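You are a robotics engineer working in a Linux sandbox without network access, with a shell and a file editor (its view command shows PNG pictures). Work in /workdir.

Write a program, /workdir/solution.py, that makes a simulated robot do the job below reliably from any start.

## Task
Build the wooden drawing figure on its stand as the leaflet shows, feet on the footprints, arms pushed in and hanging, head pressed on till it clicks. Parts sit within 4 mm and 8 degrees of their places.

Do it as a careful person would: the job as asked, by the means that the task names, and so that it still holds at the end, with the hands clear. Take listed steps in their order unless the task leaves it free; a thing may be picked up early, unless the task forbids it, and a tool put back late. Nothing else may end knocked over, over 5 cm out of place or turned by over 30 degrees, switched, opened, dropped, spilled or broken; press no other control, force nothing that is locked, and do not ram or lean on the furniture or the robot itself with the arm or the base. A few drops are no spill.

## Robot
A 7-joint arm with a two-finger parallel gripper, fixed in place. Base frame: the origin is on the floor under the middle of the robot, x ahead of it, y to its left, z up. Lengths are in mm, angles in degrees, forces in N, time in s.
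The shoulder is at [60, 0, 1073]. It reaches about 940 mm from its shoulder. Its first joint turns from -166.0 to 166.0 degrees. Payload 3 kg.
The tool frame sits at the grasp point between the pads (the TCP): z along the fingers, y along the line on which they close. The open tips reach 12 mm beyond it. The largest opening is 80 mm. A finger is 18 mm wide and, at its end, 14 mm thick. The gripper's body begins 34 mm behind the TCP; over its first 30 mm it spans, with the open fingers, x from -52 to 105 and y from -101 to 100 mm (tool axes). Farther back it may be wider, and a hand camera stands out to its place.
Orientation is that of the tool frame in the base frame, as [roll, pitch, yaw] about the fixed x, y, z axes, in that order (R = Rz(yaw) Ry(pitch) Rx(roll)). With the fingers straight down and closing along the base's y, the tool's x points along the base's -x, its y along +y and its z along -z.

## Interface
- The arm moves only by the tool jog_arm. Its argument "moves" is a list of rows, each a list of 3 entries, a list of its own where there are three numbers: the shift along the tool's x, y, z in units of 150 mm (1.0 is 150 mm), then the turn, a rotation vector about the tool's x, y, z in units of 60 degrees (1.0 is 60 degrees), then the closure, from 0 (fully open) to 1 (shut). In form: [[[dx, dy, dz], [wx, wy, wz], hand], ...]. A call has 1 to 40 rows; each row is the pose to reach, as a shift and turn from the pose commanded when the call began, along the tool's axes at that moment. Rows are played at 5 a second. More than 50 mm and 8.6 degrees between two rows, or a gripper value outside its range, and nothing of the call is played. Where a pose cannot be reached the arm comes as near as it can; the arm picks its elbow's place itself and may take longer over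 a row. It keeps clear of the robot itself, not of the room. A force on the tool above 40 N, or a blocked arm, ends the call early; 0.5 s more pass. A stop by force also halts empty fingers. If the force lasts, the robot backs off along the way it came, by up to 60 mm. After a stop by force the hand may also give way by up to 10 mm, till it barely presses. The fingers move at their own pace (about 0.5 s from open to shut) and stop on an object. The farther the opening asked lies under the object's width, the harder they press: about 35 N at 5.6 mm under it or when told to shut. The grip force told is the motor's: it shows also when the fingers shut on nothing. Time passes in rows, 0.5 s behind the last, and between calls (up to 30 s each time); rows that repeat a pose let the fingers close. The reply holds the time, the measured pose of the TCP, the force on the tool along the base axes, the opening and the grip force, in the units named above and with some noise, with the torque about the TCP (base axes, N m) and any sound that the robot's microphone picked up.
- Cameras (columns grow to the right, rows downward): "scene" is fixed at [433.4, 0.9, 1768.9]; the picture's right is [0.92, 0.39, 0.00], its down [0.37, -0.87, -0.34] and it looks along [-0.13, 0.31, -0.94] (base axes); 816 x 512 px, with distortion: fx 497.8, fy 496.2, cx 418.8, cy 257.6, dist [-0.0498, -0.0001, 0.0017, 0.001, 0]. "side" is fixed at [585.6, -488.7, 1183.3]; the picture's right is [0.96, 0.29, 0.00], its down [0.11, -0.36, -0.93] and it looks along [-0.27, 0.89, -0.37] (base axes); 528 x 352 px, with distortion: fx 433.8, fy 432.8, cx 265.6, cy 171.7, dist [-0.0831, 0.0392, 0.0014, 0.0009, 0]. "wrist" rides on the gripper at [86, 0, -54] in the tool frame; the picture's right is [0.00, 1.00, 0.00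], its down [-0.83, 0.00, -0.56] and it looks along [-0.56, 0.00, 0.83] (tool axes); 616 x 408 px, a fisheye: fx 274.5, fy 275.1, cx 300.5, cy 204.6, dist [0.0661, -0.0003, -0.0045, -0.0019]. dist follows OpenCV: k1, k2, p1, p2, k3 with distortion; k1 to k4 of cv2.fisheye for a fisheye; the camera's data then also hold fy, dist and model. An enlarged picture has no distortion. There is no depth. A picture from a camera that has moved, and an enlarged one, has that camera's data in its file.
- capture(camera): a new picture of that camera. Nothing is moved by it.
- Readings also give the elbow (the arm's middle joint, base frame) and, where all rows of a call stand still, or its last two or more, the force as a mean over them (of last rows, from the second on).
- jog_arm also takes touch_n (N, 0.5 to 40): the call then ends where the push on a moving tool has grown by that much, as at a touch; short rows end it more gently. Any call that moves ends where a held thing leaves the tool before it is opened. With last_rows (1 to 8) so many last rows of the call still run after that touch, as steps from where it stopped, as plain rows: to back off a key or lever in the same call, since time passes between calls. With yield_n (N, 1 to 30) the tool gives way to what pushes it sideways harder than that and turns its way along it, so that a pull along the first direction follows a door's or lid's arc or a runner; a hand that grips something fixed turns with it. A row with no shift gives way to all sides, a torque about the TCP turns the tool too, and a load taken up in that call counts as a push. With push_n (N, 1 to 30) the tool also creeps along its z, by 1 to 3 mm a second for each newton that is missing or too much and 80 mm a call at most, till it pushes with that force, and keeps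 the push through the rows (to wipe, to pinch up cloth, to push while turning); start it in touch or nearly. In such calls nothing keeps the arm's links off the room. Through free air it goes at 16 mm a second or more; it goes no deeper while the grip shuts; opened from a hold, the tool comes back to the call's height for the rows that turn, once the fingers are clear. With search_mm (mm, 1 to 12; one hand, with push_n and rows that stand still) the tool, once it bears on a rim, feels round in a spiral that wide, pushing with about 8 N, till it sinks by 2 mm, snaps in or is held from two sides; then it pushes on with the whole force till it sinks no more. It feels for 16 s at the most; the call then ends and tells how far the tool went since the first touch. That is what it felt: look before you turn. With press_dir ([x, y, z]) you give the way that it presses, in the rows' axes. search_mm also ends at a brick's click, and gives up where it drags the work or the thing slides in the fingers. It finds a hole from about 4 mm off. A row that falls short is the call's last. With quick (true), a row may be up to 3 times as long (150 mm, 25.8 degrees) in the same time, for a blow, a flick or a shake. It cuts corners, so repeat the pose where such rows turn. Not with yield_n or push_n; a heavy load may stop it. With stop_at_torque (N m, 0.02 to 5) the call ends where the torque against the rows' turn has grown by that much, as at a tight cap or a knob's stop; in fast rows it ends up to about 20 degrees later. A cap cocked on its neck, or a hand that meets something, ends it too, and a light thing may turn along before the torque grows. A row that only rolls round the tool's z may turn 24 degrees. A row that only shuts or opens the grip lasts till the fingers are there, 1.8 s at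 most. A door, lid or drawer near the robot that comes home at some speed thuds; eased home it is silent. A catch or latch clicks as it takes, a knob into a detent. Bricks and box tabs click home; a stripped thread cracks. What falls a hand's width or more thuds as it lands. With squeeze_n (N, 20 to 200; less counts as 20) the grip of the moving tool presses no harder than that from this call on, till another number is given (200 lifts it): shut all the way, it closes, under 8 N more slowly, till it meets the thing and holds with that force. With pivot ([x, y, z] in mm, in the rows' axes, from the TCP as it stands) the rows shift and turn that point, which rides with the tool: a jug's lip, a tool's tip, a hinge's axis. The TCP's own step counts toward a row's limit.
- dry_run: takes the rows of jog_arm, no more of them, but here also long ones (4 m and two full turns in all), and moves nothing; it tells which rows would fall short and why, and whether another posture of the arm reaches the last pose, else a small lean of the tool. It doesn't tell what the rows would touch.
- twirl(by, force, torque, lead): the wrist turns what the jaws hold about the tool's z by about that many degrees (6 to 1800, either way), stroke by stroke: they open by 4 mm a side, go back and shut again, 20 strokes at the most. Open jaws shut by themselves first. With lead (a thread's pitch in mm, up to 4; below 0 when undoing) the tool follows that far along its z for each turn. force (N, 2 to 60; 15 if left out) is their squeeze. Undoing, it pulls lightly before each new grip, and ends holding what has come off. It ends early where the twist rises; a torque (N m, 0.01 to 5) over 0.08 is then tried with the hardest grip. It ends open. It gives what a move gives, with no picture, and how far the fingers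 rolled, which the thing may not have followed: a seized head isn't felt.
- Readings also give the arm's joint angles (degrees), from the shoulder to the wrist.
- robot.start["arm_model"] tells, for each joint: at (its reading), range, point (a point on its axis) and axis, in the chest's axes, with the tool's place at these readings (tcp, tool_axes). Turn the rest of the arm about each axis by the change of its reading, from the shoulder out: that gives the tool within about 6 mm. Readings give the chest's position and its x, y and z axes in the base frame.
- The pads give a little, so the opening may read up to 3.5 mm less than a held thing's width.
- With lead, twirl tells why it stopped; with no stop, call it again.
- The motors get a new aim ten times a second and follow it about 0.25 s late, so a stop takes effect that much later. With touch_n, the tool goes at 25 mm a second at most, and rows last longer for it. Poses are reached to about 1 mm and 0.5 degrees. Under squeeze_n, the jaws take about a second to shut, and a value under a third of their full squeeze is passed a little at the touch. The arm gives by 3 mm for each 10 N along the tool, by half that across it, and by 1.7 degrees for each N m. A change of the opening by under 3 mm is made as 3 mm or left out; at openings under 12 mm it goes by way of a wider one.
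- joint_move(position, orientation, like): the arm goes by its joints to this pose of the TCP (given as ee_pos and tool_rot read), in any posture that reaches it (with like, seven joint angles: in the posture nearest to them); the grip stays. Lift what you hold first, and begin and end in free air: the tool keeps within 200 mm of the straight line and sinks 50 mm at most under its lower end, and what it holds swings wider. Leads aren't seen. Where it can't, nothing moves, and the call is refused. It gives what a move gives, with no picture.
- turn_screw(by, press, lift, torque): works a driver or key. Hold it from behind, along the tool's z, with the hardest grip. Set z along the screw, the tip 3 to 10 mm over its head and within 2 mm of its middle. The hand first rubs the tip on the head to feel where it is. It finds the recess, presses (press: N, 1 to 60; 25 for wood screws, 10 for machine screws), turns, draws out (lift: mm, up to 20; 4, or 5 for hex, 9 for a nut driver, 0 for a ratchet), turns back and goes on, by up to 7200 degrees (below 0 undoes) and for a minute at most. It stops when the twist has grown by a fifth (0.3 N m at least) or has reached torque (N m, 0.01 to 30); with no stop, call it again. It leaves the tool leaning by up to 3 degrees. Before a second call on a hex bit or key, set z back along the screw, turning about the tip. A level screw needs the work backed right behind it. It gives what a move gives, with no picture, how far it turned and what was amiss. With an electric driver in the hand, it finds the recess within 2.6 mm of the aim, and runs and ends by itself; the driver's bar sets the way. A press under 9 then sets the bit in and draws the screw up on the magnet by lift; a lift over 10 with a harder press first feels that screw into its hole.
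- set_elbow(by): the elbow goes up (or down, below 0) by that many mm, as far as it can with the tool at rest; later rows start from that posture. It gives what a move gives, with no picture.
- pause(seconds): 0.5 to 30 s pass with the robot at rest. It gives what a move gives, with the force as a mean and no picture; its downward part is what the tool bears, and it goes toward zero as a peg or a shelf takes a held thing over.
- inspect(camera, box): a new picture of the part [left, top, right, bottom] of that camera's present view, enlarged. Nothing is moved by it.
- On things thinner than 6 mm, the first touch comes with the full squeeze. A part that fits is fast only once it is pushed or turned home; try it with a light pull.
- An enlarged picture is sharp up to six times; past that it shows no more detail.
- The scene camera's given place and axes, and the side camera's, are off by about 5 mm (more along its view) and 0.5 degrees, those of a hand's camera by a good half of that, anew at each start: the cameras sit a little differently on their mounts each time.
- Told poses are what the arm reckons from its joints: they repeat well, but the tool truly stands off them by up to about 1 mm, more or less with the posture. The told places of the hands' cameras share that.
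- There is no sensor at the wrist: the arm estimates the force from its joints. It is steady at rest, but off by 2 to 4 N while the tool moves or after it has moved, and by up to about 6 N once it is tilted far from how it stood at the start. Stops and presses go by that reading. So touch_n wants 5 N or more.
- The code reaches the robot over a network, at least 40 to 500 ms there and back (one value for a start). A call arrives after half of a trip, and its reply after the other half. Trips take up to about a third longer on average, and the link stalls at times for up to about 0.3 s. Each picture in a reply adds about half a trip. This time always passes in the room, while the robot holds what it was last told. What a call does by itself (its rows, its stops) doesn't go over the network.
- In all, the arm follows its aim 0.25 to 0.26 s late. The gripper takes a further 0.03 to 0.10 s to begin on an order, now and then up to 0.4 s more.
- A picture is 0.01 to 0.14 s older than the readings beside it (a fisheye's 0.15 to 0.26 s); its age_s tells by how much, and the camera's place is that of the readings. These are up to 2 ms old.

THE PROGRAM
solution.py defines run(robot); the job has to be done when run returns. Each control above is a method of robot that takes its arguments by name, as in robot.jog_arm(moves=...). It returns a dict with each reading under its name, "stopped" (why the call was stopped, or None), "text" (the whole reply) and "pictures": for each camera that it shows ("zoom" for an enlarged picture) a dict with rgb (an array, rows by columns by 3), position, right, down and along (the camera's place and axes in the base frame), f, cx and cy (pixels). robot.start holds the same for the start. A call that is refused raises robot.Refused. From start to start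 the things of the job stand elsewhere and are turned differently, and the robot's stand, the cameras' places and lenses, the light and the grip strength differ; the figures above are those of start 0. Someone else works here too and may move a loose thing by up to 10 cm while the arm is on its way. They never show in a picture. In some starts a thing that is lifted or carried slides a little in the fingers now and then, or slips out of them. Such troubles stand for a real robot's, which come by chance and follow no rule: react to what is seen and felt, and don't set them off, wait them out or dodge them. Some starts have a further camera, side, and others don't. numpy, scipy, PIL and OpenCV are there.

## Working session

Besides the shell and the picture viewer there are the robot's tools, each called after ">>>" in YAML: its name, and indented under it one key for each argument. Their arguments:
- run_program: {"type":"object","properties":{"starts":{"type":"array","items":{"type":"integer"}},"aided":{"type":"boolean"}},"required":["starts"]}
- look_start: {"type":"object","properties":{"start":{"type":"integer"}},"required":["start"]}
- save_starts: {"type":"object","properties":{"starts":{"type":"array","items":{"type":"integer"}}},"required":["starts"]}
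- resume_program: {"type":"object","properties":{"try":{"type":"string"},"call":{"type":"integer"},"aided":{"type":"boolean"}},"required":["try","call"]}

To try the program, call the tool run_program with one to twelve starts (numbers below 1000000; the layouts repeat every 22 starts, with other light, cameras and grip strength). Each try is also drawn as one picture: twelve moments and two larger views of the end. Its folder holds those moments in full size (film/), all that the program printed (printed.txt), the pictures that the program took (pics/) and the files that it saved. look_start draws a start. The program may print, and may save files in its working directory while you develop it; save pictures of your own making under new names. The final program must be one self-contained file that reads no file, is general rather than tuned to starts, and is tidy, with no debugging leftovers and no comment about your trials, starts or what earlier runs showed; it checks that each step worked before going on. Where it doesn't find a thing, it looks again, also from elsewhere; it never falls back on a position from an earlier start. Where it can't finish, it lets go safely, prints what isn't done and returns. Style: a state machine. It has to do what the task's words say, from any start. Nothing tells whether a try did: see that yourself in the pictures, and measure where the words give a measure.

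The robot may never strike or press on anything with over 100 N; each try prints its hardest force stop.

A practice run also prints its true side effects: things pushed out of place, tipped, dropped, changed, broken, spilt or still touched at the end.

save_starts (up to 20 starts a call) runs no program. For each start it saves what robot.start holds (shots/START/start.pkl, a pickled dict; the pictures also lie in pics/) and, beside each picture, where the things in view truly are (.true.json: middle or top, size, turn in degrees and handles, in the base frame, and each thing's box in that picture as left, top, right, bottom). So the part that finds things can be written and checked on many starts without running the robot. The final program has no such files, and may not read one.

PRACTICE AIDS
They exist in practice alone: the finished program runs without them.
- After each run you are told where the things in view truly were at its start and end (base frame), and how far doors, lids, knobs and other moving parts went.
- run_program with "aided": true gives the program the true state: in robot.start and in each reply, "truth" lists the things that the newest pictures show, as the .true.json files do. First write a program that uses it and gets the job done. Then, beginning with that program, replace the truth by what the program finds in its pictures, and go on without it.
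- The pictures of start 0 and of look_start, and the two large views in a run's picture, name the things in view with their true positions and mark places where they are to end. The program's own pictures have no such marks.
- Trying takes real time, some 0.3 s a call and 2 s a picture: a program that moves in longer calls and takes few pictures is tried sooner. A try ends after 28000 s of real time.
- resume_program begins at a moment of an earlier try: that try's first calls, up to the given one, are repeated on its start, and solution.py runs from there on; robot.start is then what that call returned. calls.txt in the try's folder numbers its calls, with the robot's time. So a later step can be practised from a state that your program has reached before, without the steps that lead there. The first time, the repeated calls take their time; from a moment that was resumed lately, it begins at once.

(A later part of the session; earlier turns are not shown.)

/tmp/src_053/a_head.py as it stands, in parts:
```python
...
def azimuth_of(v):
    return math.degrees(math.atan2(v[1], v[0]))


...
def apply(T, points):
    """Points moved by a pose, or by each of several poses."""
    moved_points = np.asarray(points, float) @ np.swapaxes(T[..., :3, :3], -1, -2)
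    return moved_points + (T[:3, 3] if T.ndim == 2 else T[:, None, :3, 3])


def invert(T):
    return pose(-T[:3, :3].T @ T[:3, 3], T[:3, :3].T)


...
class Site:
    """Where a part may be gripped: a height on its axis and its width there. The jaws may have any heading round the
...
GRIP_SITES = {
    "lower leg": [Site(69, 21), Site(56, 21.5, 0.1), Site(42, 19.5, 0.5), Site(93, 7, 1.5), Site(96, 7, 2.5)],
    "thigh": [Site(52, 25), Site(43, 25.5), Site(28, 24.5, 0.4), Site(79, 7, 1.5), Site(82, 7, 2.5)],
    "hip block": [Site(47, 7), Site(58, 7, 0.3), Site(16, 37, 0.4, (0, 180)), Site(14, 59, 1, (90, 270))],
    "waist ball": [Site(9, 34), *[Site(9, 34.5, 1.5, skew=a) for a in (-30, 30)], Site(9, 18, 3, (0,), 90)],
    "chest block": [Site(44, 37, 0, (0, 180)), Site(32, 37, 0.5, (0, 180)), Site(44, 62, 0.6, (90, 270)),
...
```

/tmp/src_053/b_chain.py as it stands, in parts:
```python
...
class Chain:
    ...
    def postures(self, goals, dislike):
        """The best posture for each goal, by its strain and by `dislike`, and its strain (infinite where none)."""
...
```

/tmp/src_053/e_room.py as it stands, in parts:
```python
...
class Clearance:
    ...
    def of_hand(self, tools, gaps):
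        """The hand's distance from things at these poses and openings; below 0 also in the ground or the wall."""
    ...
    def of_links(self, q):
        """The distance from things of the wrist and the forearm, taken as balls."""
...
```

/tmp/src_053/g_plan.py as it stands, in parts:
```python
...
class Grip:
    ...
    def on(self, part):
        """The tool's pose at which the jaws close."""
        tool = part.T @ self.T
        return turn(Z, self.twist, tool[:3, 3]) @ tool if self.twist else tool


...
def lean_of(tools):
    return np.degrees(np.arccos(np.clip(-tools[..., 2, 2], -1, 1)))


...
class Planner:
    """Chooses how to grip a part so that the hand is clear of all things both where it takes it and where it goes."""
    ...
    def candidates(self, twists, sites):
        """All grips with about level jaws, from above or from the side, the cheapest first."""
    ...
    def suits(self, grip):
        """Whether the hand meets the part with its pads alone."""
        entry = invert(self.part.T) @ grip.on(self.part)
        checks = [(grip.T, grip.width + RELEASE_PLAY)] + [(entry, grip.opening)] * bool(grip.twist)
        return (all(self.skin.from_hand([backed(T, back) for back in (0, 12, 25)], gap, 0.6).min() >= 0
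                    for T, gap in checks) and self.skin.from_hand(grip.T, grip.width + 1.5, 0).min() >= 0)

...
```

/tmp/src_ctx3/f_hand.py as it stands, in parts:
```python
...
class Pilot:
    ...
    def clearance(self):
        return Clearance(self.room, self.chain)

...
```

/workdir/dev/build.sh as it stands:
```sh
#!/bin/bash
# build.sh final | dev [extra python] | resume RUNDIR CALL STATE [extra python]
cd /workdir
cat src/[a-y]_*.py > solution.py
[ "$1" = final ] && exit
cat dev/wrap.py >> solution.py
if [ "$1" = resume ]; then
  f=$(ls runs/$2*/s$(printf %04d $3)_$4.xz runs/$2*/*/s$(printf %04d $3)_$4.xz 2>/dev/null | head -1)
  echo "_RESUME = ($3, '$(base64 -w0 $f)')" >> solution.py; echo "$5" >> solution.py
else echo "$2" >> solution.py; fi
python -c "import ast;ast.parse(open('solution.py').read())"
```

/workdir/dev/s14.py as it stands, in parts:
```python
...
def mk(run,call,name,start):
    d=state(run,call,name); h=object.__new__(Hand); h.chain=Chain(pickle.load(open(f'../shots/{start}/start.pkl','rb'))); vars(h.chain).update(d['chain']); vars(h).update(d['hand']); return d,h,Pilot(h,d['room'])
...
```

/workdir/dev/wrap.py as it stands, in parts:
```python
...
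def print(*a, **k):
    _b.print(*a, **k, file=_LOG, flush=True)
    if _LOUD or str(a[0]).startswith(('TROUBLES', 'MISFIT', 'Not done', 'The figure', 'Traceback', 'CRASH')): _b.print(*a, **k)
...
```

```bash
cd /workdir; dev/build.sh dev; cat dev/wrap.py; cat dev/s14.py; cat dev/s40.py; cat dev/lib.py | head -80
```

```text
# ======================================================================== development only
import time as _time, pickle as _pickle, traceback as _tb, json as _json
import builtins as _b
_LOG = open('log.txt', 'w')
def print(*a, **k):
    _b.print(*a, **k, file=_LOG, flush=True)
    if _LOUD or str(a[0]).startswith(('TROUBLES', 'MISFIT', 'Not done', 'The figure', 'Traceback', 'CRASH')): _b.print(*a, **k)
_LOUD = False
np.set_printoptions(precision=1, suppress=True, linewidth=200)
_S = dict(n=0, calls=0, truth=None, clock=0, t0=_time.time(), job=None, fits=[])
class _Robot:
    def __init__(s, r): s._r = r; s.start = r.start; s.Refused = r.Refused
    def __getattr__(s, name):
        f = getattr(s._r, name)
        def call(**a):
            try: rep = f(**a)
            except s.Refused as e:
                print('      REFUSED', name, e, {k: np.round(v) for k, v in a.items() if k != 'moves'}, 'from', np.round(_S['rep']['joint angles'])); raise
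            _S['calls'] += 1; _S['clock'] = rep.get('clock', _S['clock'])
            if 'truth' in rep: _S['truth'] = rep['truth']
            if rep.get('heard'): print('      heard', rep['heard'], 'call', _S['calls'])
            if rep.get('stopped') and 'touch_n' not in a: print('      stopped', rep['stopped'], rep.get('contact_force'))
            if 'contact_force' in rep: _S['rep'] = rep; _S['F'] = rep['contact_force']
            if a.get('touch_n', 0) > 20: print('      push', a['touch_n'], rep['stopped'], rep['contact_force'], rep['ee_pos'])
            return rep
        return call
def _patch(cls, name, after):
    f = getattr(cls, name) if isinstance(cls, type) else cls[name]
    def g(*a, **k):
        r = f(*a, **k); after(r, *a, **k); return r
    g.__name__ = name
    setattr(cls, name, g) if isinstance(cls, type) else cls.__setitem__(name, g)
def _tag(v, *a, **k): v.call = _S['calls']; v.at = a[0].at.copy(); v.gap = a[0].gap
_patch(Hand, 'photograph', _tag)
def _save(tag, views, pieces, fit):
    ims = []
    for v in views:
        im = np.clip(v.rgb[..., ::-1], 0, 255).astype(np.uint8).copy(); im[v.covered] //= 2
        for u in v.outline([apply(fit.T, p) for p in pieces], 9)[1]:
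            cv2.circle(im, (int(u[0] * 16), int(u[1] * 16)), 20, (255, 0, 255), -1, cv2.LINE_AA, 4)
        ims.append(cv2.resize(im, (520, 520), interpolation=cv2.INTER_AREA))
    ims = ims[-6:]
    cv2.imwrite('f%04d_%s.jpg' % (_S['calls'], tag.replace(' ', '_')), np.hstack(ims), [cv2.IMWRITE_JPEG_QUALITY, 80])
def _d(T0, T1, R=np.eye(3), at=np.zeros(3)):
    return '%s %s' % ((apply(T1, at) - apply(T0, at)) @ R, rotation_vector(T1[:3, :3] @ T0[:3, :3].T) @ R)
def _ml(fit, views, room, part):
    print('    loose %-11s n%d sup %.2f/%d d %s' % (part.kind, len(views), fit.support, fit.seen, _d(part.T, fit.T, at=part.shape.middle)))
    _save('loose ' + part.kind, views, part.shape.pieces, fit)
def _mh(fit, view, room, tool, part):
    print('    held  %-11s sup %.2f/%d d %s gap %.1f' % (part.kind, fit.support, fit.seen, _d(part.T, fit.T, tool[:3, :3], apply(invert(part.T), tool[:3, 3])), view.gap))
    _save('held ' + part.kind, [view], part.shape.pieces, fit)
def _mb(fit, views, room, slot, turning=True):
    D = room.drawn(slot.name)
    print('    built %-15s n%d sup %.2f/%d vs drawn %s' % (slot.name, len(views), fit.support, fit.seen, _d(D, fit.T, room.stand.T[:3, :3])))
    if not turning or slot.name == list(room.built)[-1] or fit.support < 0.5: _save('built ' + slot.name, views, SHAPES[slot.kind].pieces, fit)
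def _mf(fit, views, room):
    print('    prints n%d sup %.2f/%d d %s' % (len(views), fit.support, fit.seen, _d(room.stand.T, fit.T))); _save('prints', views, FOOTPRINTS, fit)
for _n, _f in (('measure_loose', _ml), ('measure_held', _mh), ('measure_built', _mb), ('measure_footprints', _mf)): _patch(globals(), _n, _f)
_patch(globals(), 'fit_mount', lambda r, *a: print('    mount', r[0][:3, 3], rotation_vector(r[0][:3, :3]).round(2).tolist(), 'sup %.2f' % r[1].support, 'stand', r[1].T[:3, 3], round(azimuth_of(r[1].T[:3, 0]), 1)))
_patch(globals(), 'find_parts', lambda r, *a: print('    parts', [(p.kind, p.middle.round().astype(int).tolist(), round(angle_between(p.T[:3, 2], Z))) for p in r[0]], 'strays', len(r[1])))
_patch(globals(), 'shows_strays', lambda r, *a: r and print('    strays seen'))
_patch(Job, 'press', lambda r, s, seated, force: print('    press %d -> h %.1f F %s gap %.1f' % (force, r, _S['rep']['contact_force'], s.hand.gap)))
_patch(Job, 'tool_at_joint', lambda r, s, by: abs(by @ s.plan.goal.out) < 0.01 and print('    hover err', ((lambda e: e - s.plan.goal.out * (e @ s.plan.goal.out))((s.hand.at - r)[:3, 3])).round(2).tolist(), 'hop', by))
def _lean(r, s):
    g = s.plan.goal; R = axes(Z, -g.out); tip = (apply(s.hand.carried().T, [27, 0, 0]) - apply(g.T, [11, 0, 0])) @ R
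    print('  tip', tip, 'lean %.1f' % r, 'F', np.array(_S.get('F', [0, 0, 0])) @ R)
_patch(Job, 'lean', _lean)
_patch(globals(), 'measure_lean', lambda fit, view, room: (print('    leanfit %.2f/%d' % (fit.support, fit.seen), end=''), _save('lean', [view], SHAPES['chest block'].pieces, fit)))
_patch(Job, 'sights', lambda r, s, target, h, c: print('    sights h %.0f' % h, [((p - r[0])[:3, 3].round().astype(int).tolist(), round(float(share_in_sight(p[None], target, s.hand.gap, s.hand.load.pieces)[0]), 2)) for p in r[1]]))
def _describe(plan, room):
    if not plan.grip.width: return 'NUDGE %s by %s lean %.0f cost %.1f' % (plan.part.kind, plan.exit[0], lean_of(plan.grip.on(plan.part)), plan.cost)
    G = plan.grip.on(plan.part); P = plan.goal.T @ plan.grip.T; S = room.stand.T
    return '%s tilt %.0f cost %.2f | z %.1f open %.0f/%.0f tw %d%s | pick lean %.0f | place lean %.0f from %.0f cam %s spin %d | exit %s' % (plan.goal.slot.name if plan.goal.slot else 'REST ' + plan.part.kind, angle_between(plan.part.T[:3, 2], Z), plan.cost, plan.grip.T[2, 3], plan.grip.width, plan.grip.opening, plan.grip.twist, ' over' * plan.grip.overhead, lean_of(G), lean_of(P), azimuth_of(-P[:3, 2] @ S[:3, :3]), 'up' if P[2, 0] > 0.05 else 'down' if P[2, 0] < -.05 else '-', plan.goal.spin, np.round(plan.exit[-1]) if len(plan.exit) else '')
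def _dump(job, state):
    h = job.hand
    d = dict(room=job.room, plan=job.plan, zones=job.zones, way_back=job.way_back, at_figure=job.at_figure, clicked=job.clicked, counts=job.counts, state=state,
             hand={k: getattr(h, k) for k in ('closure', 'load', 'camera_offset', 'rested', 'mount', 'gains', 'at', 'q', 'gap')}, chain=vars(h.chain), lens={k: (v if k != 'rgb' else np.zeros(v.shape, bool)[:, :, :0]) for k, v in h.lens.items()})
    def plain(o, memo={}):
        if isinstance(o, (Thing, Room, Plan, Grip, Goal, TableTop)):
            if id(o) not in seen: seen[id(o)] = r = {'__cls': type(o).__name__}; r.update({k: plain(v) for k, v in vars(o).items()})
            return seen[id(o)]
        if isinstance(o, Slot): return {'__slot': o.name}
        if isinstance(o, dict): return {k: plain(v) for k, v in o.items()}
        if isinstance(o, list): return [plain(v) for v in o]
        if isinstance(o, np.ndarray) and o.size > 20000 and o.dtype == float: return o.astype(np.float16)
        return o
    seen = {}
    import lzma
    open('s%04d_%s.xz' % (_S['calls'], state), 'wb').write(lzma.compress(_pickle.dumps(plain(d)), preset=0))
def _unplain(o, seen):
    if isinstance(o, dict):
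        if '__slot' in o: return SLOTS[o['__slot']]
        if '__cls' in o:
            if id(o) not in seen:
                seen[id(o)] = r = object.__new__(globals()[o['__cls']]); vars(r).update({k: _unplain(v, seen) for k, v in o.items() if k != '__cls'})
            return seen[id(o)]
        return {k: _unplain(v, seen) for k, v in o.items()}
    if isinstance(o, list): return [_unplain(v, seen) for v in o]
    if isinstance(o, np.ndarray) and o.dtype == np.float16: return o.astype(float)
    return o
def _undump(blob):
    import lzma
    return _unplain(_pickle.loads(lzma.decompress(blob)), {})
_RESUME = None
def run(robot):
    robot = _Robot(robot); first = 'find_stand'
    if _RESUME:
        import base64
        d = _undump(base64.b64decode(_RESUME[1])); _S['calls'] = _RESUME[0]
        job = object.__new__(Job); h = object.__new__(Hand); h.robot = robot; h.chain = object.__new__(Chain); vars(h.chain).update(d['chain']); h.lens = d['lens']; vars(h).update(d['hand']); h.stopped = None; h.heard = ''
        job.robot, job.hand, job.chain, job.room = robot, h, h.chain, d['room']; job.pilot = Pilot(h, job.room); job.counts = Counter(d['counts']); job.collisions = 0; job.replans = 0
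        for k in ('plan', 'zones', 'way_back', 'at_figure'): setattr(job, k, d[k])
        first = d['state']; job.clicked = d.get('clicked', False); job.room.shunned = getattr(job.room, 'shunned', []); job.room.slack = getattr(job.room, 'slack', 0)
        if job.room.table and not hasattr(job.room.table, 'plain'): job.room.table.plain = job.room.table.inland
    else: job = Job(robot)
    state = getattr(job, first); troubles = []; plan = None
    while state:
        name = state.__name__
        if job.plan is not plan and job.plan: plan = job.plan; print('  PLAN', _describe(plan, job.room))
        print('[%d|%.0fs|%.0f] %s' % (_S['calls'], _S['clock'], _time.time() - _S['t0'], name))
        if name in ('choose', 'approach', 'check', 'check_hold', 'align', 'recover', 'survey', 'set_on', 'push_in', 'press_head'): _dump(job, name)
        if _STOP and _STOP(job, name): break
        try: state = state()
        except Trouble as trouble:
            print('  TROUBLE %s: %s' % (name, trouble)); troubles.append('%d %s: %s' % (_S['calls'], name, str(trouble)[:60])); state = job.after_trouble(state, trouble)
        except Exception:
            print('CRASH', _tb.format_exc()[-900:]); break
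    print('TROUBLES', troubles); print('MISFIT', {n: np.round(job.room.misfit(SLOTS[n]), 1).tolist() for n in job.room.built}); job.report()
_STOP = None
from t12 import *
def mk(run,call,name,start):
    d=state(run,call,name); h=object.__new__(Hand); h.chain=Chain(pickle.load(open(f'../shots/{start}/start.pkl','rb'))); vars(h.chain).update(d['chain']); vars(h).update(d['hand']); return d,h,Pilot(h,d['room'])
if __name__=='__main__':
  for call in (719,803,924):
    d,h,P=mk('032_start8',call,'recover',8); plan=d['plan']; room=d['room']
    goal=moved(plan.goal.T@invert(h.load.T),plan.goal.out*plan.goal.standoff); cl=Clearance(room,h.chain)
    (q,),(ok,)=h.chain.solve(goal,[plan.q],ease=False,steps=20)
    print(call,'from',h.q.round(),h.at[:3,3].round(),'to',q.round(),goal[:3,3].round(),ok,'space',P.free_space(cl,np.array([h.at,goal]),np.array([h.q,q])))
    ends,q_ends=np.array([h.at,goal]),np.array([h.q,q]); low,high=np.sort(ends[:,2,3])
    for level in high+np.array([0,50,120,230,380]):
        raised=np.array([moved(T,Z*max(0,level-T[2,3])) for T in ends]); qr,ok=h.chain.solve(raised,q_ends,ease=False,steps=20)
        t,qq=P.leg(raised[0],qr[0],raised[1],qr[1])
        print('   ',level.round(),ok,'hand',cl.of_hand(t,h.gap).min().round(),'links',cl.of_links(qq).min().round(),'load',cl.of_load(t@h.load.T,h.load.shape).min().round(),'zmin',t[:,2,3].min().round(),'wall',room.headroom(t[:,:3,3]).min().round())
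from s14 import *
run='050_start49'
for call in map(int,sys.argv[1:]):
    d,h,P=mk(run,call,'choose',5); room=d['room']; slots=room.open_slots(); t=time.time(); p=room.loose[0]
    F=pose(room.stand.T[:3,3]-22*Z,room.leaflet.T[:3,:3])
    print(call,[(p.middle.round().tolist(),p.T[2,:3].round(2).tolist(),round(azimuth_of(p.T[:3,2]))) for p in room.loose],room.hanger.T[:3,3].round(),room.table.depth(p.middle[None]),room.slack,len(room.clutter))
    for q in detours(room,h.chain,'arm'):
        s=plan_step(room.after(q),h.chain,slots,False); print('  detour',describe(q,room)[:100],q.goal.T[:3,3].round(),'then',s and round(s.cost,1))
import glob,json,pickle,time,sys
_src=''.join(open(f).read() for f in sorted(glob.glob('/workdir/src/[a-y]_*.py')))
open('/tmp/_all.py','w').write(_src)
exec(compile(_src,'/tmp/_all.py','exec'))
np.set_printoptions(precision=2,suppress=True,linewidth=170)
def loadview(f,mount=None):
    z=json.load(open(f[:-3]+'json')); z['rgb']=cv2.imread(f)[...,::-1].copy(); v=View(z,np.ones(3))
    if mount is not None: v.T=v.told@mount
    return v
def mount_of(m): return pose(m[:3],Rotation.from_rotvec(m[3:],degrees=True).as_matrix())
def overlay(v,bodies,size=None,step=6,gain=1.0):
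    im=np.clip(v.rgb[...,::-1]*gain,0,255).astype(np.uint8).copy()
    for k,pcs in enumerate(bodies):
        for u in v.outline(pcs,step)[1]: cv2.circle(im,(int(u[0]*16),int(u[1]*16)),14,[(255,0,255),(255,255,0),(0,0,255),(255,0,0)][k%4],-1,cv2.LINE_AA,4)
    return im if size is None else cv2.resize(im,(size,int(size*im.shape[0]/im.shape[1])),interpolation=cv2.INTER_AREA)
def sheet(ims,cols,name='/tmp/m.png'):
    H=max(i.shape[0] for i in ims); W=max(i.shape[1] for i in ims); M=np.zeros((-(-len(ims)//cols)*H,cols*W,3),np.uint8)
    for k,i in enumerate(ims): M[k//cols*H:k//cols*H+i.shape[0],k%cols*W:k%cols*W+i.shape[1]]=i if i.ndim==3 else i[...,None]
    cv2.imwrite(name,M)
def loadrun(d,mount=None):
    log=json.load(open(d+'/log.json')); F=sorted(glob.glob(d+'/pics/*zoom.png')); out={}; g=np.ones(3)
    for tag,e in log.items():
        f=F[e['n']]; z=json.load(open(f[:-3]+'json')); z['rgb']=cv2.imread(f)[...,::-1].copy(); v=View(z,g); g=v.gains
        if mount is not None: v.T=v.told@mount
        v.covered=v.silhouette([apply(np.array(e['at']),p) for p in hand_pieces(e['gap'],0.5)[:7]],2); out[tag]=v
    return out
RUNS=sorted(glob.glob('/workdir/runs/01[67]_*'),key=lambda d:int(d.split('start')[1]))
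exec(open('/workdir/dev/wrap.py').read().split('def _unplain')[1].join(['def _unplain','']).split('_RESUME = None')[0].replace('_pickle','pickle'))
def state(run,call,name): return _undump(open(sorted(glob.glob('/workdir/runs/%s/s%04d_%s.xz'%(run,call,name)) or glob.glob('/workdir/runs/%s*/s%04d_%s.xz'%(run,call,name)))[0],'rb').read())
def zoomviews(run,mount):
    out=[]; g=np.ones(3)
    for f in sorted(glob.glob('/workdir/runs/%s*/pics/*zoom.png'%run)):
        z=json.load(open(f[:-3]+'json')); z['rgb']=cv2.imread(f)[...,::-1].copy(); v=View(z,g); g=v.gains; v.T=v.told@mount; v.file=f; out.append(v)
    return out
def inspects(run):
    d=sorted(glob.glob('/workdir/runs/%s*'%run))[0]
    calls=[int(l.split()[0]) for l in open(d+'/calls.txt') if 'inspect' in l]
    F=sorted(glob.glob(d+'/pics/*zoom.png'),key=lambda f:int(f.split('/')[-1].split('_')[0]))
    n=min(len(calls),len(F)); return dict(zip(calls[-n:],F[-n:]))
def view_at(run,call,hand,gap):
    I=inspects(run); c=min(k for k in I if k>=call); z=json.load(open(I[c][:-3]+'json')); z['rgb']=cv2.imread(I[c])[...,::-1].copy()
    v=View(z,hand['gains']); v.told=moved(v.told,-hand.get('camera_offset',0*Z)); v.T=v.told@hand['mount']; v.at=v.told@invert(CAMERA); v.call=c; v.gap=gap
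    v.covered=v.silhouette([apply(v.at,p) for p in hand_pieces(gap,0.5)[:7]],2); return v
def _with_built(self,part,slot): return self.after(Plan(part,None,Goal(None,0,slot),None,0))
Room.with_built=_with_built
Room.slack=0
```

>>> run_program:
  starts: [16]
  aided: false

```text
start 16: the program ran to its end; ended at 2608 s after 1775 calls; force stops 0; side effects: none; picture: runs/055_start16/film.png
truly, at the start (base frame, mm): figure stand middle [501.0, 420.0, 761.0], turned -39.0 degrees; wooden lower leg middle [213.0, 610.0, 799.0], turned 170.0 degrees; wooden thigh middle [283.0, 745.0, 791.0], turned -118.0 degrees; wooden arm middle [755.0, 143.0, 755.0], turned -78.0 degrees; wooden lower leg middle [182.0, 661.0, 799.0], turned 129.0 degrees; wooden thigh middle [163.0, 720.0, 791.0], turned -15.0 degrees; wooden arm middle [776.0, 315.0, 755.0], turned 127.0 degrees; wooden hip block middle [733.0, 235.0, 784.0], turned 178.0 degrees; wooden waist ball middle [245.0, 495.0, 758.0], turned 60.0 degrees; wooden chest block middle [616.0, 219.0, 786.0], turned 162.0 degrees; wooden head middle [829.0, 243.0, 762.0], turned -159.0 degrees
truly, at the end (base frame, mm): figure stand middle [501.0, 420.0, 761.0], turned -39.0 degrees; wooden lower leg middle [507.0, 399.0, 812.0], turned -38.0 degrees; wooden thigh middle [488.0, 430.0, 888.0], turned 97.0 degrees; wooden arm middle [526.0, 400.0, 954.0], turned 140.0 degrees; wooden lower leg middle [481.0, 421.0, 812.0], turned -39.0 degrees; wooden thigh middle [515.0, 409.0, 888.0], turned 70.0 degrees; wooden arm middle [777.0, 333.0, 752.0], turned 128.0 degrees; wooden hip block middle [502.0, 419.0, 952.0], turned 141.0 degrees; wooden waist ball middle [501.0, 420.0, 960.0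], turned 178.0 degrees; wooden chest block middle [502.0, 419.0, 1006.0], turned -39.0 degrees; wooden head middle [502.0, 419.0, 1057.0], turned -57.0 degrees; body parts board middle [679.0, 247.0, 820.0], turned -54.0 degrees
TROUBLES ['595 check_hold: the head sits otherwise in the jaws than planned', '849 choose: the arm cannot be gripped where it is', '1439 choose: the arm cannot be gripped where it is', '1462 choose: the arm cannot be gripped where it is', '1484 choose: the arm cannot be gripped where it is', '1506 choose: the arm cannot be gripped where it is', '1529 choose: the arm cannot be gripped where it is', '1551 choose: the arm cannot be gripped where it is', '1573 choose: the arm cannot be gripped where it is', '1596 choose: the arm cannot be gripped where it is', '1618 choose: the arm cannot be gripped where it is', '1640 choose: the arm cannot be gripped where it is', '1663 choose: the arm cannot be gripped where it is', '1685 choose: the arm cannot be gripped where it is', '1707 choose: the arm cannot be gripped where it is', '1730 choose: the arm cannot be gripped where it is', '1752 choose: the arm cannot be gripped where it is', '1774 choose: the arm cannot be gripped where it is']
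MISFIT {'right lower leg': [0.5, 1.0], 'left lower leg': [0.2, 0.5], 'right thigh': [0.1, 0.0], 'left thigh': [0.6, 0.0], 'hip block': [-0.7, -0.8], 'waist ball': [0.2, 0.0], 'chest block': [0.4, -0.2], 'head': [-0.3, 0.0], 'left arm': [-0.9, 0.5]}
Not done: the right arm is not on the figure.
```

```bash
cd /workdir; grep -n -E 'PLAN|TROUBLE|parts \[' runs/055_start16/log.txt | cut -c1-230 | sed -n '1,200p' | awk 'NR>14' | head -70; cat dev/t12.py | head -30
```

```text
207:  PLAN head tilt 76 cost 2.55 | z 32.0 open 31/47 tw 0 | pick lean 24 | place lean 100 from -61 cam up spin 300 | exit [-28. -28. 110.]
216:  TROUBLE check_hold: the head sits otherwise in the jaws than planned
219:  PLAN REST head tilt 77 cost 4.00 | z 31.5 open 31/47 tw 0 | pick lean 24 | place lean 24 from 71 cam up spin 0 | exit 
235:    parts [('head', [575, 219, 762], 77), ('arm', [754, 143, 754], 86), ('arm', [776, 314, 755], 90)] strays 0
237:  PLAN head tilt 77 cost 0.85 | z 35.8 open 31/47 tw 0 | pick lean 17 | place lean 60 from 17 cam down spin 15 | exit [ 0.  0. 50.]
280:  PLAN left arm tilt 86 cost 1.80 | z -44.0 open 16/32 tw 0 | pick lean 4 | place lean 48 from -65 cam up spin -45 | exit [  0.   0. 130.]
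318:  PLAN left arm tilt 6 cost 1.79 | z -40.5 open 16/32 tw 0 | pick lean 52 | place lean 50 from 11 cam down spin 0 | exit 
336:  TROUBLE choose: the arm cannot be gripped where it is
340:    parts [('arm', [776, 315, 754], 90)] strays 0
342:  PLAN NUDGE arm by [30.4 30.4  0. ] lean 30 cost 0.5
361:    parts [('arm', [776, 314, 755], 90)] strays 0
363:  PLAN NUDGE arm by [30.4 30.4  0. ] lean 30 cost 1.5
382:    parts [('arm', [776, 315, 754], 90)] strays 0
384:  PLAN NUDGE arm by [51.6 51.6  0. ] lean 41 cost 0.6
403:    parts [('arm', [776, 320, 752], 90)] strays 0
405:  PLAN NUDGE arm by [30.4 30.4  0. ] lean 30 cost 0.8
424:    parts [('arm', [776, 320, 752], 90)] strays 0
426:  PLAN NUDGE arm by [51.6 51.6  0. ] lean 41 cost 0.9
445:    parts [('arm', [777, 324, 752], 90)] strays 0
447:  PLAN NUDGE arm by [51.6 51.6  0. ] lean 41 cost 1.9
466:    parts [('arm', [779, 329, 752], 91)] strays 0
468:  PLAN NUDGE arm by [30.4 30.4  0. ] lean 32 cost 1.6
487:    parts [('arm', [777, 330, 751], 90)] strays 0
489:  PLAN NUDGE arm by [23.3 23.3  0. ] lean 32 cost 2.2
508:    parts [('arm', [777, 332, 752], 90)] strays 0
510:  TROUBLE choose: the arm cannot be gripped where it is
514:    parts [('arm', [777, 331, 752], 90)] strays 14
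516:  TROUBLE choose: the arm cannot be gripped where it is
520:    parts [('arm', [777, 331, 751], 91)] strays 0
522:  TROUBLE choose: the arm cannot be gripped where it is
526:    parts [('arm', [777, 331, 752], 91)] strays 0
528:  TROUBLE choose: the arm cannot be gripped where it is
532:    parts [('arm', [777, 331, 753], 90)] strays 12
534:  TROUBLE choose: the arm cannot be gripped where it is
538:    parts [('arm', [777, 331, 751], 91)] strays 0
540:  TROUBLE choose: the arm cannot be gripped where it is
544:    parts [('arm', [777, 331, 752], 90)] strays 0
546:  TROUBLE choose: the arm cannot be gripped where it is
550:    parts [('arm', [777, 332, 752], 90)] strays 16
552:  TROUBLE choose: the arm cannot be gripped where it is
556:    parts [('arm', [777, 331, 751], 91)] strays 0
558:  TROUBLE choose: the arm cannot be gripped where it is
562:    parts [('arm', [777, 331, 752], 90)] strays 0
564:  TROUBLE choose: the arm cannot be gripped where it is
568:    parts [('arm', [777, 331, 752], 90)] strays 13
570:  TROUBLE choose: the arm cannot be gripped where it is
574:    parts [('arm', [777, 331, 752], 91)] strays 0
576:  TROUBLE choose: the arm cannot be gripped where it is
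580:    parts [('arm', [777, 331, 751], 90)] strays 0
582:  TROUBLE choose: the arm cannot be gripped where it is
586:    parts [('arm', [777, 331, 753], 90)] strays 15
588:  TROUBLE choose: the arm cannot be gripped where it is
592:    parts [('arm', [777, 331, 752], 90)] strays 0
594:  TROUBLE choose: the arm cannot be gripped where it is
598:    parts [('arm', [777, 331, 752], 91)] strays 0
600:  TROUBLE choose: the arm cannot be gripped where it is
602:TROUBLES ['595 check_hold: the head sits otherwise in the jaws than planned', '849 choose: the arm cannot be gripped where it is', '1439 choose: the arm cannot be gripped where it is', '1462 choose: the arm cannot be gripped w
from t6 import *
import os
def rooms():
    if os.path.exists('/tmp/rooms2.pkl'): return pickle.load(open('/tmp/rooms2.pkl','rb'))
    out={}
    for d in RUNS:
        n,V,room=setup(d); room.boards.sort(key=lambda b:apply(invert(room.leaflet.T),b.T[:3,3])[0])
        for b in room.boards:
            if b.T[:3,0]@room.leaflet.T[:3,0]<0: b.T=b.T@turn(Z,180)
        for z in (1,0):
            views=[V[k] for k in V if k.startswith('zone%d'%z)]; b=room.boards[z]; room.hanger=find_hanger(views,b) or room.hanger
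            room.loose+=find_parts(views,room,b.T[:3,3],290,KIT)[0]
        for p in room.loose:
            if angle_between(p.T[:3,2],Z)<(13 if p.kind=='waist ball' else 5): p.T=pose(np.r_[p.T[:2,3],room.ground(p.T[None,:3,3])],axes(Z,p.T[:3,0]))
            p.T=moved(p.T,-Z*np.min(p.corners[:,2]-room.ground(p.corners)))
        out[n]=room
    pickle.dump(out,open('/tmp/rooms2.pkl','wb')); return out
def describe(plan,room):
    G=plan.grip.on(plan.part); P=plan.goal.T@plan.grip.T; S=room.stand.T
    return '%-15s tilt %3.0f cost %5.2f | tcp z %5.1f lean %3.0f open %.0f/%.0f | pick lean %2.0f | place lean %2.0f from %4.0f cam %s spin %d | exit %s'%(plan.goal.slot.name if plan.goal.slot else 'REST '+plan.part.kind,angle_between(plan.part.T[:3,2],Z),plan.cost,plan.grip.T[2,3],angle_between(plan.grip.T[:3,2],-Z),plan.grip.width,plan.grip.opening,lean_of(G),lean_of(P),azimuth_of(-P[:3,2]@S[:3,:3]),'up' if P[2,0]>0.05 else 'down' if P[2,0]<-.05 else '-',plan.goal.spin,(np.round(plan.exit[-1]) if len(plan.exit) else '',plan.grip.twist,plan.grip.overhead))
if __name__=='__main__':
  for n,room in rooms().items():
    if sys.argv[1:] and str(n) not in sys.argv[1:]: continue
    chain=Chain(pickle.load(open(f'../shots/{n}/start.pkl','rb'))); print('== start',n)
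    for step in STEPS:
        while (slots:=[s for s in step if s.name not in room.built]):
            t=time.time(); plan=plan_step(room,chain,slots)
            if not plan:
                plan=plan_detour(room,chain,slots[0].kind); print('   NO PLAN',slots[0].name,plan and describe(plan,room))
                room=room.with_built([p for p in room.loose if p.kind==slots[0].kind][0],slots[0]); continue
```

```bash
cd /workdir; cat src/e_room.py
```

```text
# ---------------------------------------------------------------------------------------------------- the room

def hand_boxes(gap, margin):
    """The hand as boxes (low and high corners in the tool frame), grown by `margin` safety margins.

    The fingers come first, then the body, the box at its back, the camera, the flange, its handle and its lead.
    """
    y = gap / 2
    finger = np.array([[-9, y, -8, 9, y + 14, 11.4, 2], [-10, y + 1, -21, 10, y + 21, -8, 2.5],
                       [-11, y + 1, -34, 11, y + 27, -21, 3]])
    boxes = np.vstack([finger, finger[:, [0, 4, 2, 3, 1, 5, 6]] * [1, -1, 1, 1, -1, 1, 1],
                       [[-21, -103, -102, 21, 103, -34, 5], [-32, -50, -102, 32, 50, -76, 5],
                        [-53, -18, -82, 0, 18, -39, 5], [0, -18, -102, 112, 18, -40, 5],
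                        [-45, -45, -165, 45, 45, -100, 6], [-66, -72, -150, 0, 0, -106, 4],
                        [-8, 0, -128, 8, 103, -100, 4]]])
    return boxes[:, :3] - margin * boxes[:, 6:], boxes[:, 3:6] + margin * boxes[:, 6:]


def hand_pieces(gap, margin=1):
    corners = box((0, 0, 0), (1, 1, 1))
    return [low + corners * (high - low) for low, high in zip(*hand_boxes(gap, margin))]


def share_in_sight(tools, points, gap, load=()):
    """For each tool pose, the share of the points that the hand camera sees past the hand and the load's pieces."""
    local = apply(np.linalg.inv(tools @ CAMERA), points)
    rays, flat = local / np.linalg.norm(local, axis=-1, keepdims=True), local[..., :2] / np.maximum(local[..., 2:], 5)
    seen = (np.abs(rays[..., 0]) < 0.75) & (np.abs(rays[..., 1]) < 0.6) & (rays[..., 2] > 0.5)
    for block in [*hand_pieces(gap, 0.5)[:7], *load]:
        cone = apply(invert(CAMERA), block)
        sides = ConvexHull(cone[:, :2] / np.maximum(cone[:, 2:], 5)).equations
        seen &= (flat @ sides[:, :2].T + sides[:, 2]).max(-1) > 0.02
    return seen.mean(1)


class Cloud:
    """Points on things, sorted into cells so that only those near the hand need be looked at."""

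    def __init__(self, points, cell=12):
        _, first, self.cell_of = np.unique(points // cell, axis=0, return_index=True, return_inverse=True)
        self.points, self.span = points.T.astype(np.float32), 1.5 * cell
        self.samples = self.points[:, first]

    def from_hand(self, tools, gap, margin=1):
        """For each tool pose, how far the hand stays from the points (about, 30 at most; below 0 it hits one)."""
        low, high = (corner.astype(np.float32).T[..., None] for corner in hand_boxes(gap, margin))
        middle, half = (low + high) / 2, (high - low) / 2

        def distances(tool, points):
            x, y, z = np.abs((tool[:3, :3].T @ (points - tool[:3, 3:]))[:, None] - middle) - half
            return np.maximum(np.maximum(x, y), z).min(0)

        nearest = []
        for tool in np.reshape(tools, (-1, 4, 4)).astype(np.float32):
            cells = np.flatnonzero(np.abs(self.samples - tool[:3, 3:]).max(0) < 230)
            rough = distances(tool, self.samples[:, cells])
            bound = rough.min(initial=30)
            if bound >= 0:
                near = np.zeros(self.samples.shape[1], bool)
                near[cells[rough < bound + self.span]] = True
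                bound = distances(tool, self.points[:, near[self.cell_of.ravel()]]).min(initial=30)
            nearest.append(bound)
        return np.array(nearest, float)


class Room:
    """What is known of the table and the things on it.

    `shunned` lists tool poses at which a step went wrong. Plans may cut the safety margins by `slack`.
    """

    def __init__(self):
        self.table_height = NOMINAL_TABLE_HEIGHT
        self.table = None
        self.stand = self.leaflet = self.hanger = None
        self.boards, self.loose, self.built = [], [], {}
        self.clutter = np.zeros((0, 3))
        self.shunned, self.slack = [], 0

    def fixtures(self):
        return [thing for thing in (self.stand, self.leaflet, self.hanger) if thing]

    def parts(self):
        return self.loose + list(self.built.values())

    def ground(self, points):
        """The height of what lies under each point: table, board or stand."""
        height = np.full(points.shape[:-1], float(self.table_height))
        for board in self.boards:
            within = np.all(np.abs(apply(invert(board.T), points)[..., :2]) < board.shape.high[:2] + 2, -1)
            height[within] = board.T[2, 3]
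        if self.stand:
            within = np.linalg.norm(points[..., :2] - self.stand.T[:2, 3], axis=-1) < self.stand.shape.high[0] + 2
            height[within] = self.stand.T[2, 3]
        return height

    def headroom(self, points):
        """How far points are above the ground and before the wall; till the leaflet is seen, above all things."""
        if not self.leaflet:
            return points[..., 2] - self.table_height - TALLEST_THING
        before_wall = self.leaflet.shape.high[1] - apply(invert(self.leaflet.T), points)[..., 1]
        return np.minimum(points[..., 2] - self.ground(points), before_wall)

    def obstacles(self, without=None):
        pins = [apply(board.T, BOARD_PINS) for board in self.boards
                if not self.hanger or np.linalg.norm(self.hanger.T[:3, 3] - board.T[:3, 3]) > 200]
        things = [thing.skin for thing in self.fixtures() + self.parts() if thing is not without]
        return np.vstack([self.clutter] + pins + things)

    def drawn(self, name):
        """A slot's pose as the leaflet shows it."""
        return self.stand.T @ SLOTS[name].T

    def seat(self, slot):
        """A slot's pose on its carriers as they were last seen."""
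        T = self.drawn(slot.name)
        if not slot.carriers:
            return T
        if slot.kind == "arm":
            return self.built["chest block"].T @ invert(self.drawn("chest block")) @ T
        tips = [Z * self.built[name].shape.high[2] for name in slot.carriers]
        seen = np.array([apply(self.built[name].T, tip) for name, tip in zip(slot.carriers, tips)])
        drawn = np.array([apply(self.drawn(name), tip) for name, tip in zip(slot.carriers, tips)])
        twist = azimuth_of((seen[-1] - seen[0]) @ T[:3, :3]) if len(tips) > 1 else 0
        return moved(T @ turn(Z, twist), np.mean(seen - drawn, 0))

    def misfit(self, slot):
        """How far a built part stands out of its seat, and how far it is turned about its peg where that matters."""
        local = invert(self.seat(slot)) @ self.built[slot.name].T
        return local[:3, 3] @ slot.axis, 0.0 if slot.kind in ROUND else rotation_vector(local[:3, :3]) @ slot.axis

    def sits_within(self, slot, most_out, most_spin):
        out, spin = self.misfit(slot)
        return out <= most_out and abs(spin) <= most_spin

    def open_slots(self):
        """The empty slots of the first step that is not done."""
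        return next(filter(None, ([slot for slot in step if slot.name not in self.built] for step in STEPS)), [])

    def after(self, plan):
        """The room as it will be once a plan is carried out."""
        room, slot = copy.copy(self), plan.goal.slot
        room.loose = [other for other in self.loose if other is not plan.part]
        if slot:
            room.built = {**self.built, slot.name: Thing(slot.kind, self.seat(slot))}
        else:
            room.loose.append(Thing(plan.part.kind, plan.goal.T))
        return room


class Clearance:
    """Tells how near the robot comes to the room's things, leaving one of them out; `slack` cuts the margins."""

    def __init__(self, room, chain, without=None, slack=0):
        self.room, self.chain, self.slack = room, chain, slack
        points = np.vstack([room.obstacles(without), np.zeros(3)])
        self.cloud, self.tree = Cloud(points), cKDTree(points)

    def of_hand(self, tools, gaps):
        """The hand's distance from things at these poses and openings; below 0 also in the ground or the wall."""
        tools = np.reshape(tools, (-1, 4, 4))
        gaps, distance = np.broadcast_to(gaps, len(tools)), np.zeros(len(tools))
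        for gap in np.unique(gaps):
            rows = np.flatnonzero(gaps == gap)
            depth = self.room.headroom(apply(tools[rows], np.vstack(hand_pieces(gap)))).min(1)
            distance[rows] = np.where(depth < 0, depth, np.inf)
            rows = rows[depth > -5]
            distance[rows] = np.minimum(distance[rows], self.cloud.from_hand(tools[rows], gap))
        return distance + self.slack

    def of_load(self, poses, shape):
        """The distance from things of a carried part at these poses."""
        points = apply(np.reshape(poses, (-1, 4, 4)), shape.skin[::3])
        return np.minimum(self.tree.query(points, distance_upper_bound=60)[0].min(1), 60) - 2

    def of_links(self, q):
        """The distance from things of the wrist and the forearm, taken as balls."""
        tools, joints, directions = self.chain.forward(q)
        elbow, wrist, hinge = joints[:, 3], joints[:, 4], directions[:, 5]
        balls = [(apply(tools, [[0, 0, z]])[:, 0], 55) for z in (-190, -245)]
        balls += [(wrist + side * hinge, 66) for side in (-65, 0, 65)]
        balls += [(wrist + share * (elbow - wrist), 95) for share in (0.25, 0.5, 0.75, 1)]
        gaps = [np.minimum(self.tree.query(centre, distance_upper_bound=radius + 30)[0], self.room.headroom(centre))
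                - radius for centre, radius in balls]
        return np.min(gaps, 0) + 3 * self.slack
```

```bash
cd /workdir; sed -n 334,362p runs/055_start16/log.txt | cut -c1-200; ls runs/055_start16/*.xz | sed -n '/s08/p;/s09/p'; ls runs/055_start16/f08*.jpg runs/055_start16/f09*.jpg; cd dev; cat > s50.py <<'E'
from s14 import *
run='055_start16'
import glob
f=sorted(glob.glob('/workdir/runs/055_start16/s08*_choose.xz'))
call=int(f[-1].split('/')[-1][1:5]); print(f)
d,h,P=mk(run,call,'choose',0); room=d['room']; p=room.loose[0]
B=[b for b in room.boards if np.linalg.norm(b.T[:3,3]-room.hanger.T[:3,3])<200][0]
Bi=invert(B.T)
print('board',B.T[:3,3],azimuth_of(B.T[:3,0]),'hanger',apply(Bi,room.hanger.T[:3,3]),azimuth_of((Bi@room.hanger.T)[:3,0]))
print('shoulder',apply(Bi@p.T,[0,0,0]),'hand',apply(Bi@p.T,[0,0,-132]),'peg',apply(Bi@p.T,[27,0,0]))
print('leaflet',apply(Bi@room.leaflet.T,[[-210,0,0],[210,0,0],[210,189,265]]),'stand',apply(Bi,room.stand.T[:3,3]),'robot',apply(Bi,[60,0,1073]))
E
python s50.py
```

```text
    built left arm        n6 sup 0.87/417 vs drawn [-0.1 -0.3 -0.4] [0.3 1.9 0.1]
[849|1125s|884] choose
  TROUBLE choose: the arm cannot be gripped where it is
[849|1125s|886] recover
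[850|1130s|888] choose
[850|1130s|888] survey
    parts [('arm', [776, 315, 754], 90)] strays 0
[871|1156s|904] choose
  PLAN NUDGE arm by [30.4 30.4  0. ] lean 30 cost 0.5
[871|1156s|926] approach
    loose arm         n1 sup 0.90/86 d [ 0.3 -0.5 -0. ] [-0.2  0.4  0.3]
    loose arm         n2 sup 0.84/278 d [-0.8  1.9 -1.6] [ 0.3 -0.2 -0.9]
[878|1190s|939] reach_in
[881|1195s|940] nudge
[885|1202s|943] find_figure
[900|1223s|954] check
    built right lower leg n9 sup 0.84/454 vs drawn [-0.3 -0.2  0.8] [-0.2  0.   0.5]
    built left lower leg  n9 sup 0.81/425 vs drawn [-0.2 -0.3  0.7] [-0.3  0.1  0.3]
    built right thigh     n9 sup 0.98/259 vs drawn [-0.3 -0.   1.1] [-0.1  0.   0. ]
    built left thigh      n9 sup 0.97/139 vs drawn [-0.3  0.2  1.2] [-0.   0.2  0. ]
    built hip block       n9 sup 0.98/135 vs drawn [0.  0.1 0.3] [ 0.   0.  -0.4]
    built waist ball      n9 sup 1.00/54 vs drawn [0.  0.5 0.4] [-0. -0.  0.]
    built chest block     n9 sup 0.92/344 vs drawn [0.5 0.4 0.7] [-0.1 -0.  -0.3]
    built head            n9 sup 0.83/103 vs drawn [0.6 0.4 0.5] [-0.1  0.  -0. ]
    built left arm        n9 sup 0.89/525 vs drawn [-0.4  0.3 -0.4] [ 0.2  1.9 -0.2]
[922|1245s|971] choose
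[922|1245s|971] survey
    parts [('arm', [776, 314, 755], 90)] strays 0
[943|1274s|987] choose
runs/055_start16/s0812_approach.xz
runs/055_start16/s0812_choose.xz
runs/055_start16/s0830_check.xz
runs/055_start16/s0849_choose.xz
runs/055_start16/s0849_recover.xz
runs/055_start16/s0850_choose.xz
runs/055_start16/s0850_survey.xz
runs/055_start16/s0871_approach.xz
runs/055_start16/s0871_choose.xz
runs/055_start16/s0900_check.xz
runs/055_start16/s0922_choose.xz
runs/055_start16/s0922_survey.xz
runs/055_start16/s0943_approach.xz
runs/055_start16/s0943_choose.xz
runs/055_start16/s0972_check.xz
runs/055_start16/s0994_choose.xz
runs/055_start16/s0994_survey.xz
runs/055_start16/f0812_built_left_arm.jpg
runs/055_start16/f0820_built_left_arm.jpg
runs/055_start16/f0849_built_left_arm.jpg
runs/055_start16/f0875_loose_arm.jpg
runs/055_start16/f0878_loose_arm.jpg
runs/055_start16/f0922_built_left_arm.jpg
runs/055_start16/f0947_loose_arm.jpg
runs/055_start16/f0950_loose_arm.jpg
runs/055_start16/f0994_built_left_arm.jpg
['/workdir/runs/055_start16/s0812_choose.xz', '/workdir/runs/055_start16/s0849_choose.xz', '/workdir/runs/055_start16/s0850_choose.xz', '/workdir/runs/055_start16/s0871_choose.xz']
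board [678.03 244.52 747.87] -54.465942215856934 hanger [-20.21  74.47   0.34] -0.06032776193835949
shoulder [  6.33 181.19   8.31] hand [ 9.16 49.22  8.53] peg [-19.94 180.62   2.08]
leaflet [[-518.27  102.45   -8.54]
 [-107.44  189.7    -8.52]
 [-146.7   374.54  256.51]] stand [-244.3   -42.22   13.16] robot [-160.21 -645.1   325.03]
```

View /workdir/runs/055_start16/f0878_loose_arm.jpg

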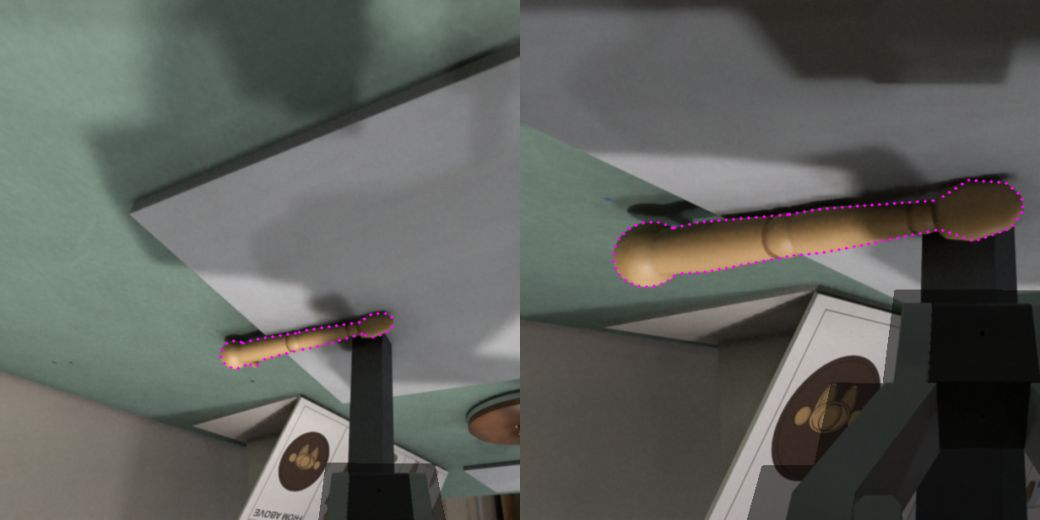

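```bash
cd /workdir/dev; cat > s51.py <<'E'
from s14 import *
run='055_start16'
d,h,P=mk(run,871,'choose',0); room=d['room']; p=room.loose[0]; chain=h.chain
B=[b for b in room.boards if np.linalg.norm(b.T[:3,3]-room.hanger.T[:3,3])<200][0]; Bi=invert(B.T)
print('slack',room.slack,'clutter',len(room.clutter))
pl=Planner(room,chain,p)
for sites,name in ((GRIP_SITES['arm'],'std'),([Site(-124,7,3,(90,270)),Site(-128,6,3,(90,270))],'tip')):
  for site in sites:
    c=pl.candidates(range(-45,46,15),[site])
    if not c: print(site.height,'none'); continue
    tools=np.array([g.on(p) for g in c]); gaps=np.array([g.opening for g in c])
    sp=pl.clearance.of_hand(tools,gaps)
    rows=np.flatnonzero(sp>-6)
    if not len(rows): print(site.height,len(c),'no space',sp.max()); continue
    q,strain=chain.postures(tools[rows],lambda q:np.zeros(len(q)))
    ok=np.isfinite(strain)
    print(site.height,len(c),'space>=0',(sp>=0).sum(),'reachable(>-6)',ok.sum(),'both',(ok&(sp[rows]>=0)).sum(), 'best space reachable',sp[rows][ok].max() if ok.any() else None)
    for i in sorted(np.flatnonzero(ok),key=lambda i:-sp[rows[i]])[:3]:
        g=c[rows[i]]; t=tools[rows[i]]
        print('     sp %.1f strain %.1f tw %d open %d lean %.0f dir %s suits %s links %.0f'%(sp[rows[i]],strain[i],g.twist,g.opening,lean_of(t),(Bi@t)[:3,2],pl.suits(g),pl.clearance.of_links(q[i:i+1])[0]),q[i].round())
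print(chain.low,chain.high)
E
python s51.py
```

```text
slack 0 clutter 0
-30 336 space>=0 34 reachable(>-6) 0 both 0 best space reachable None
-44 112 space>=0 8 reachable(>-6) 0 both 0 best space reachable None
-55 112 space>=0 0 reachable(>-6) 0 both 0 best space reachable None
-66 112 no space -6.190704345703125
-76 112 no space -12.287578582763672
-88 112 no space -18.530258178710938
-100 112 no space -24.6782283782959
-118 none
-15 1022 space>=0 195 reachable(>-6) 42 both 0 best space reachable -1.5575599670410156
     sp -1.6 strain 0.1 tw -30 open 47 lean 10 dir [ 0.08  0.15 -0.99] suits False links -11 [  25.   79.   -1.   38.   -3.   54. -161.]
     sp -1.6 strain 0.1 tw -30 open 40 lean 10 dir [ 0.08  0.15 -0.99] suits False links -11 [  25.   79.   -1.   38.   -3.   54. -161.]
     sp -1.6 strain 0.2 tw -30 open 47 lean 10 dir [ 0.08  0.15 -0.99] suits False links -13 [  25.   80.   -1.   36.   -3.   55. -161.]
-124 none
-128 none
[-164.  -99. -164.    6. -164.  -33. -209.] [164.  99. 164. 174. 164. 179. 119.]
```

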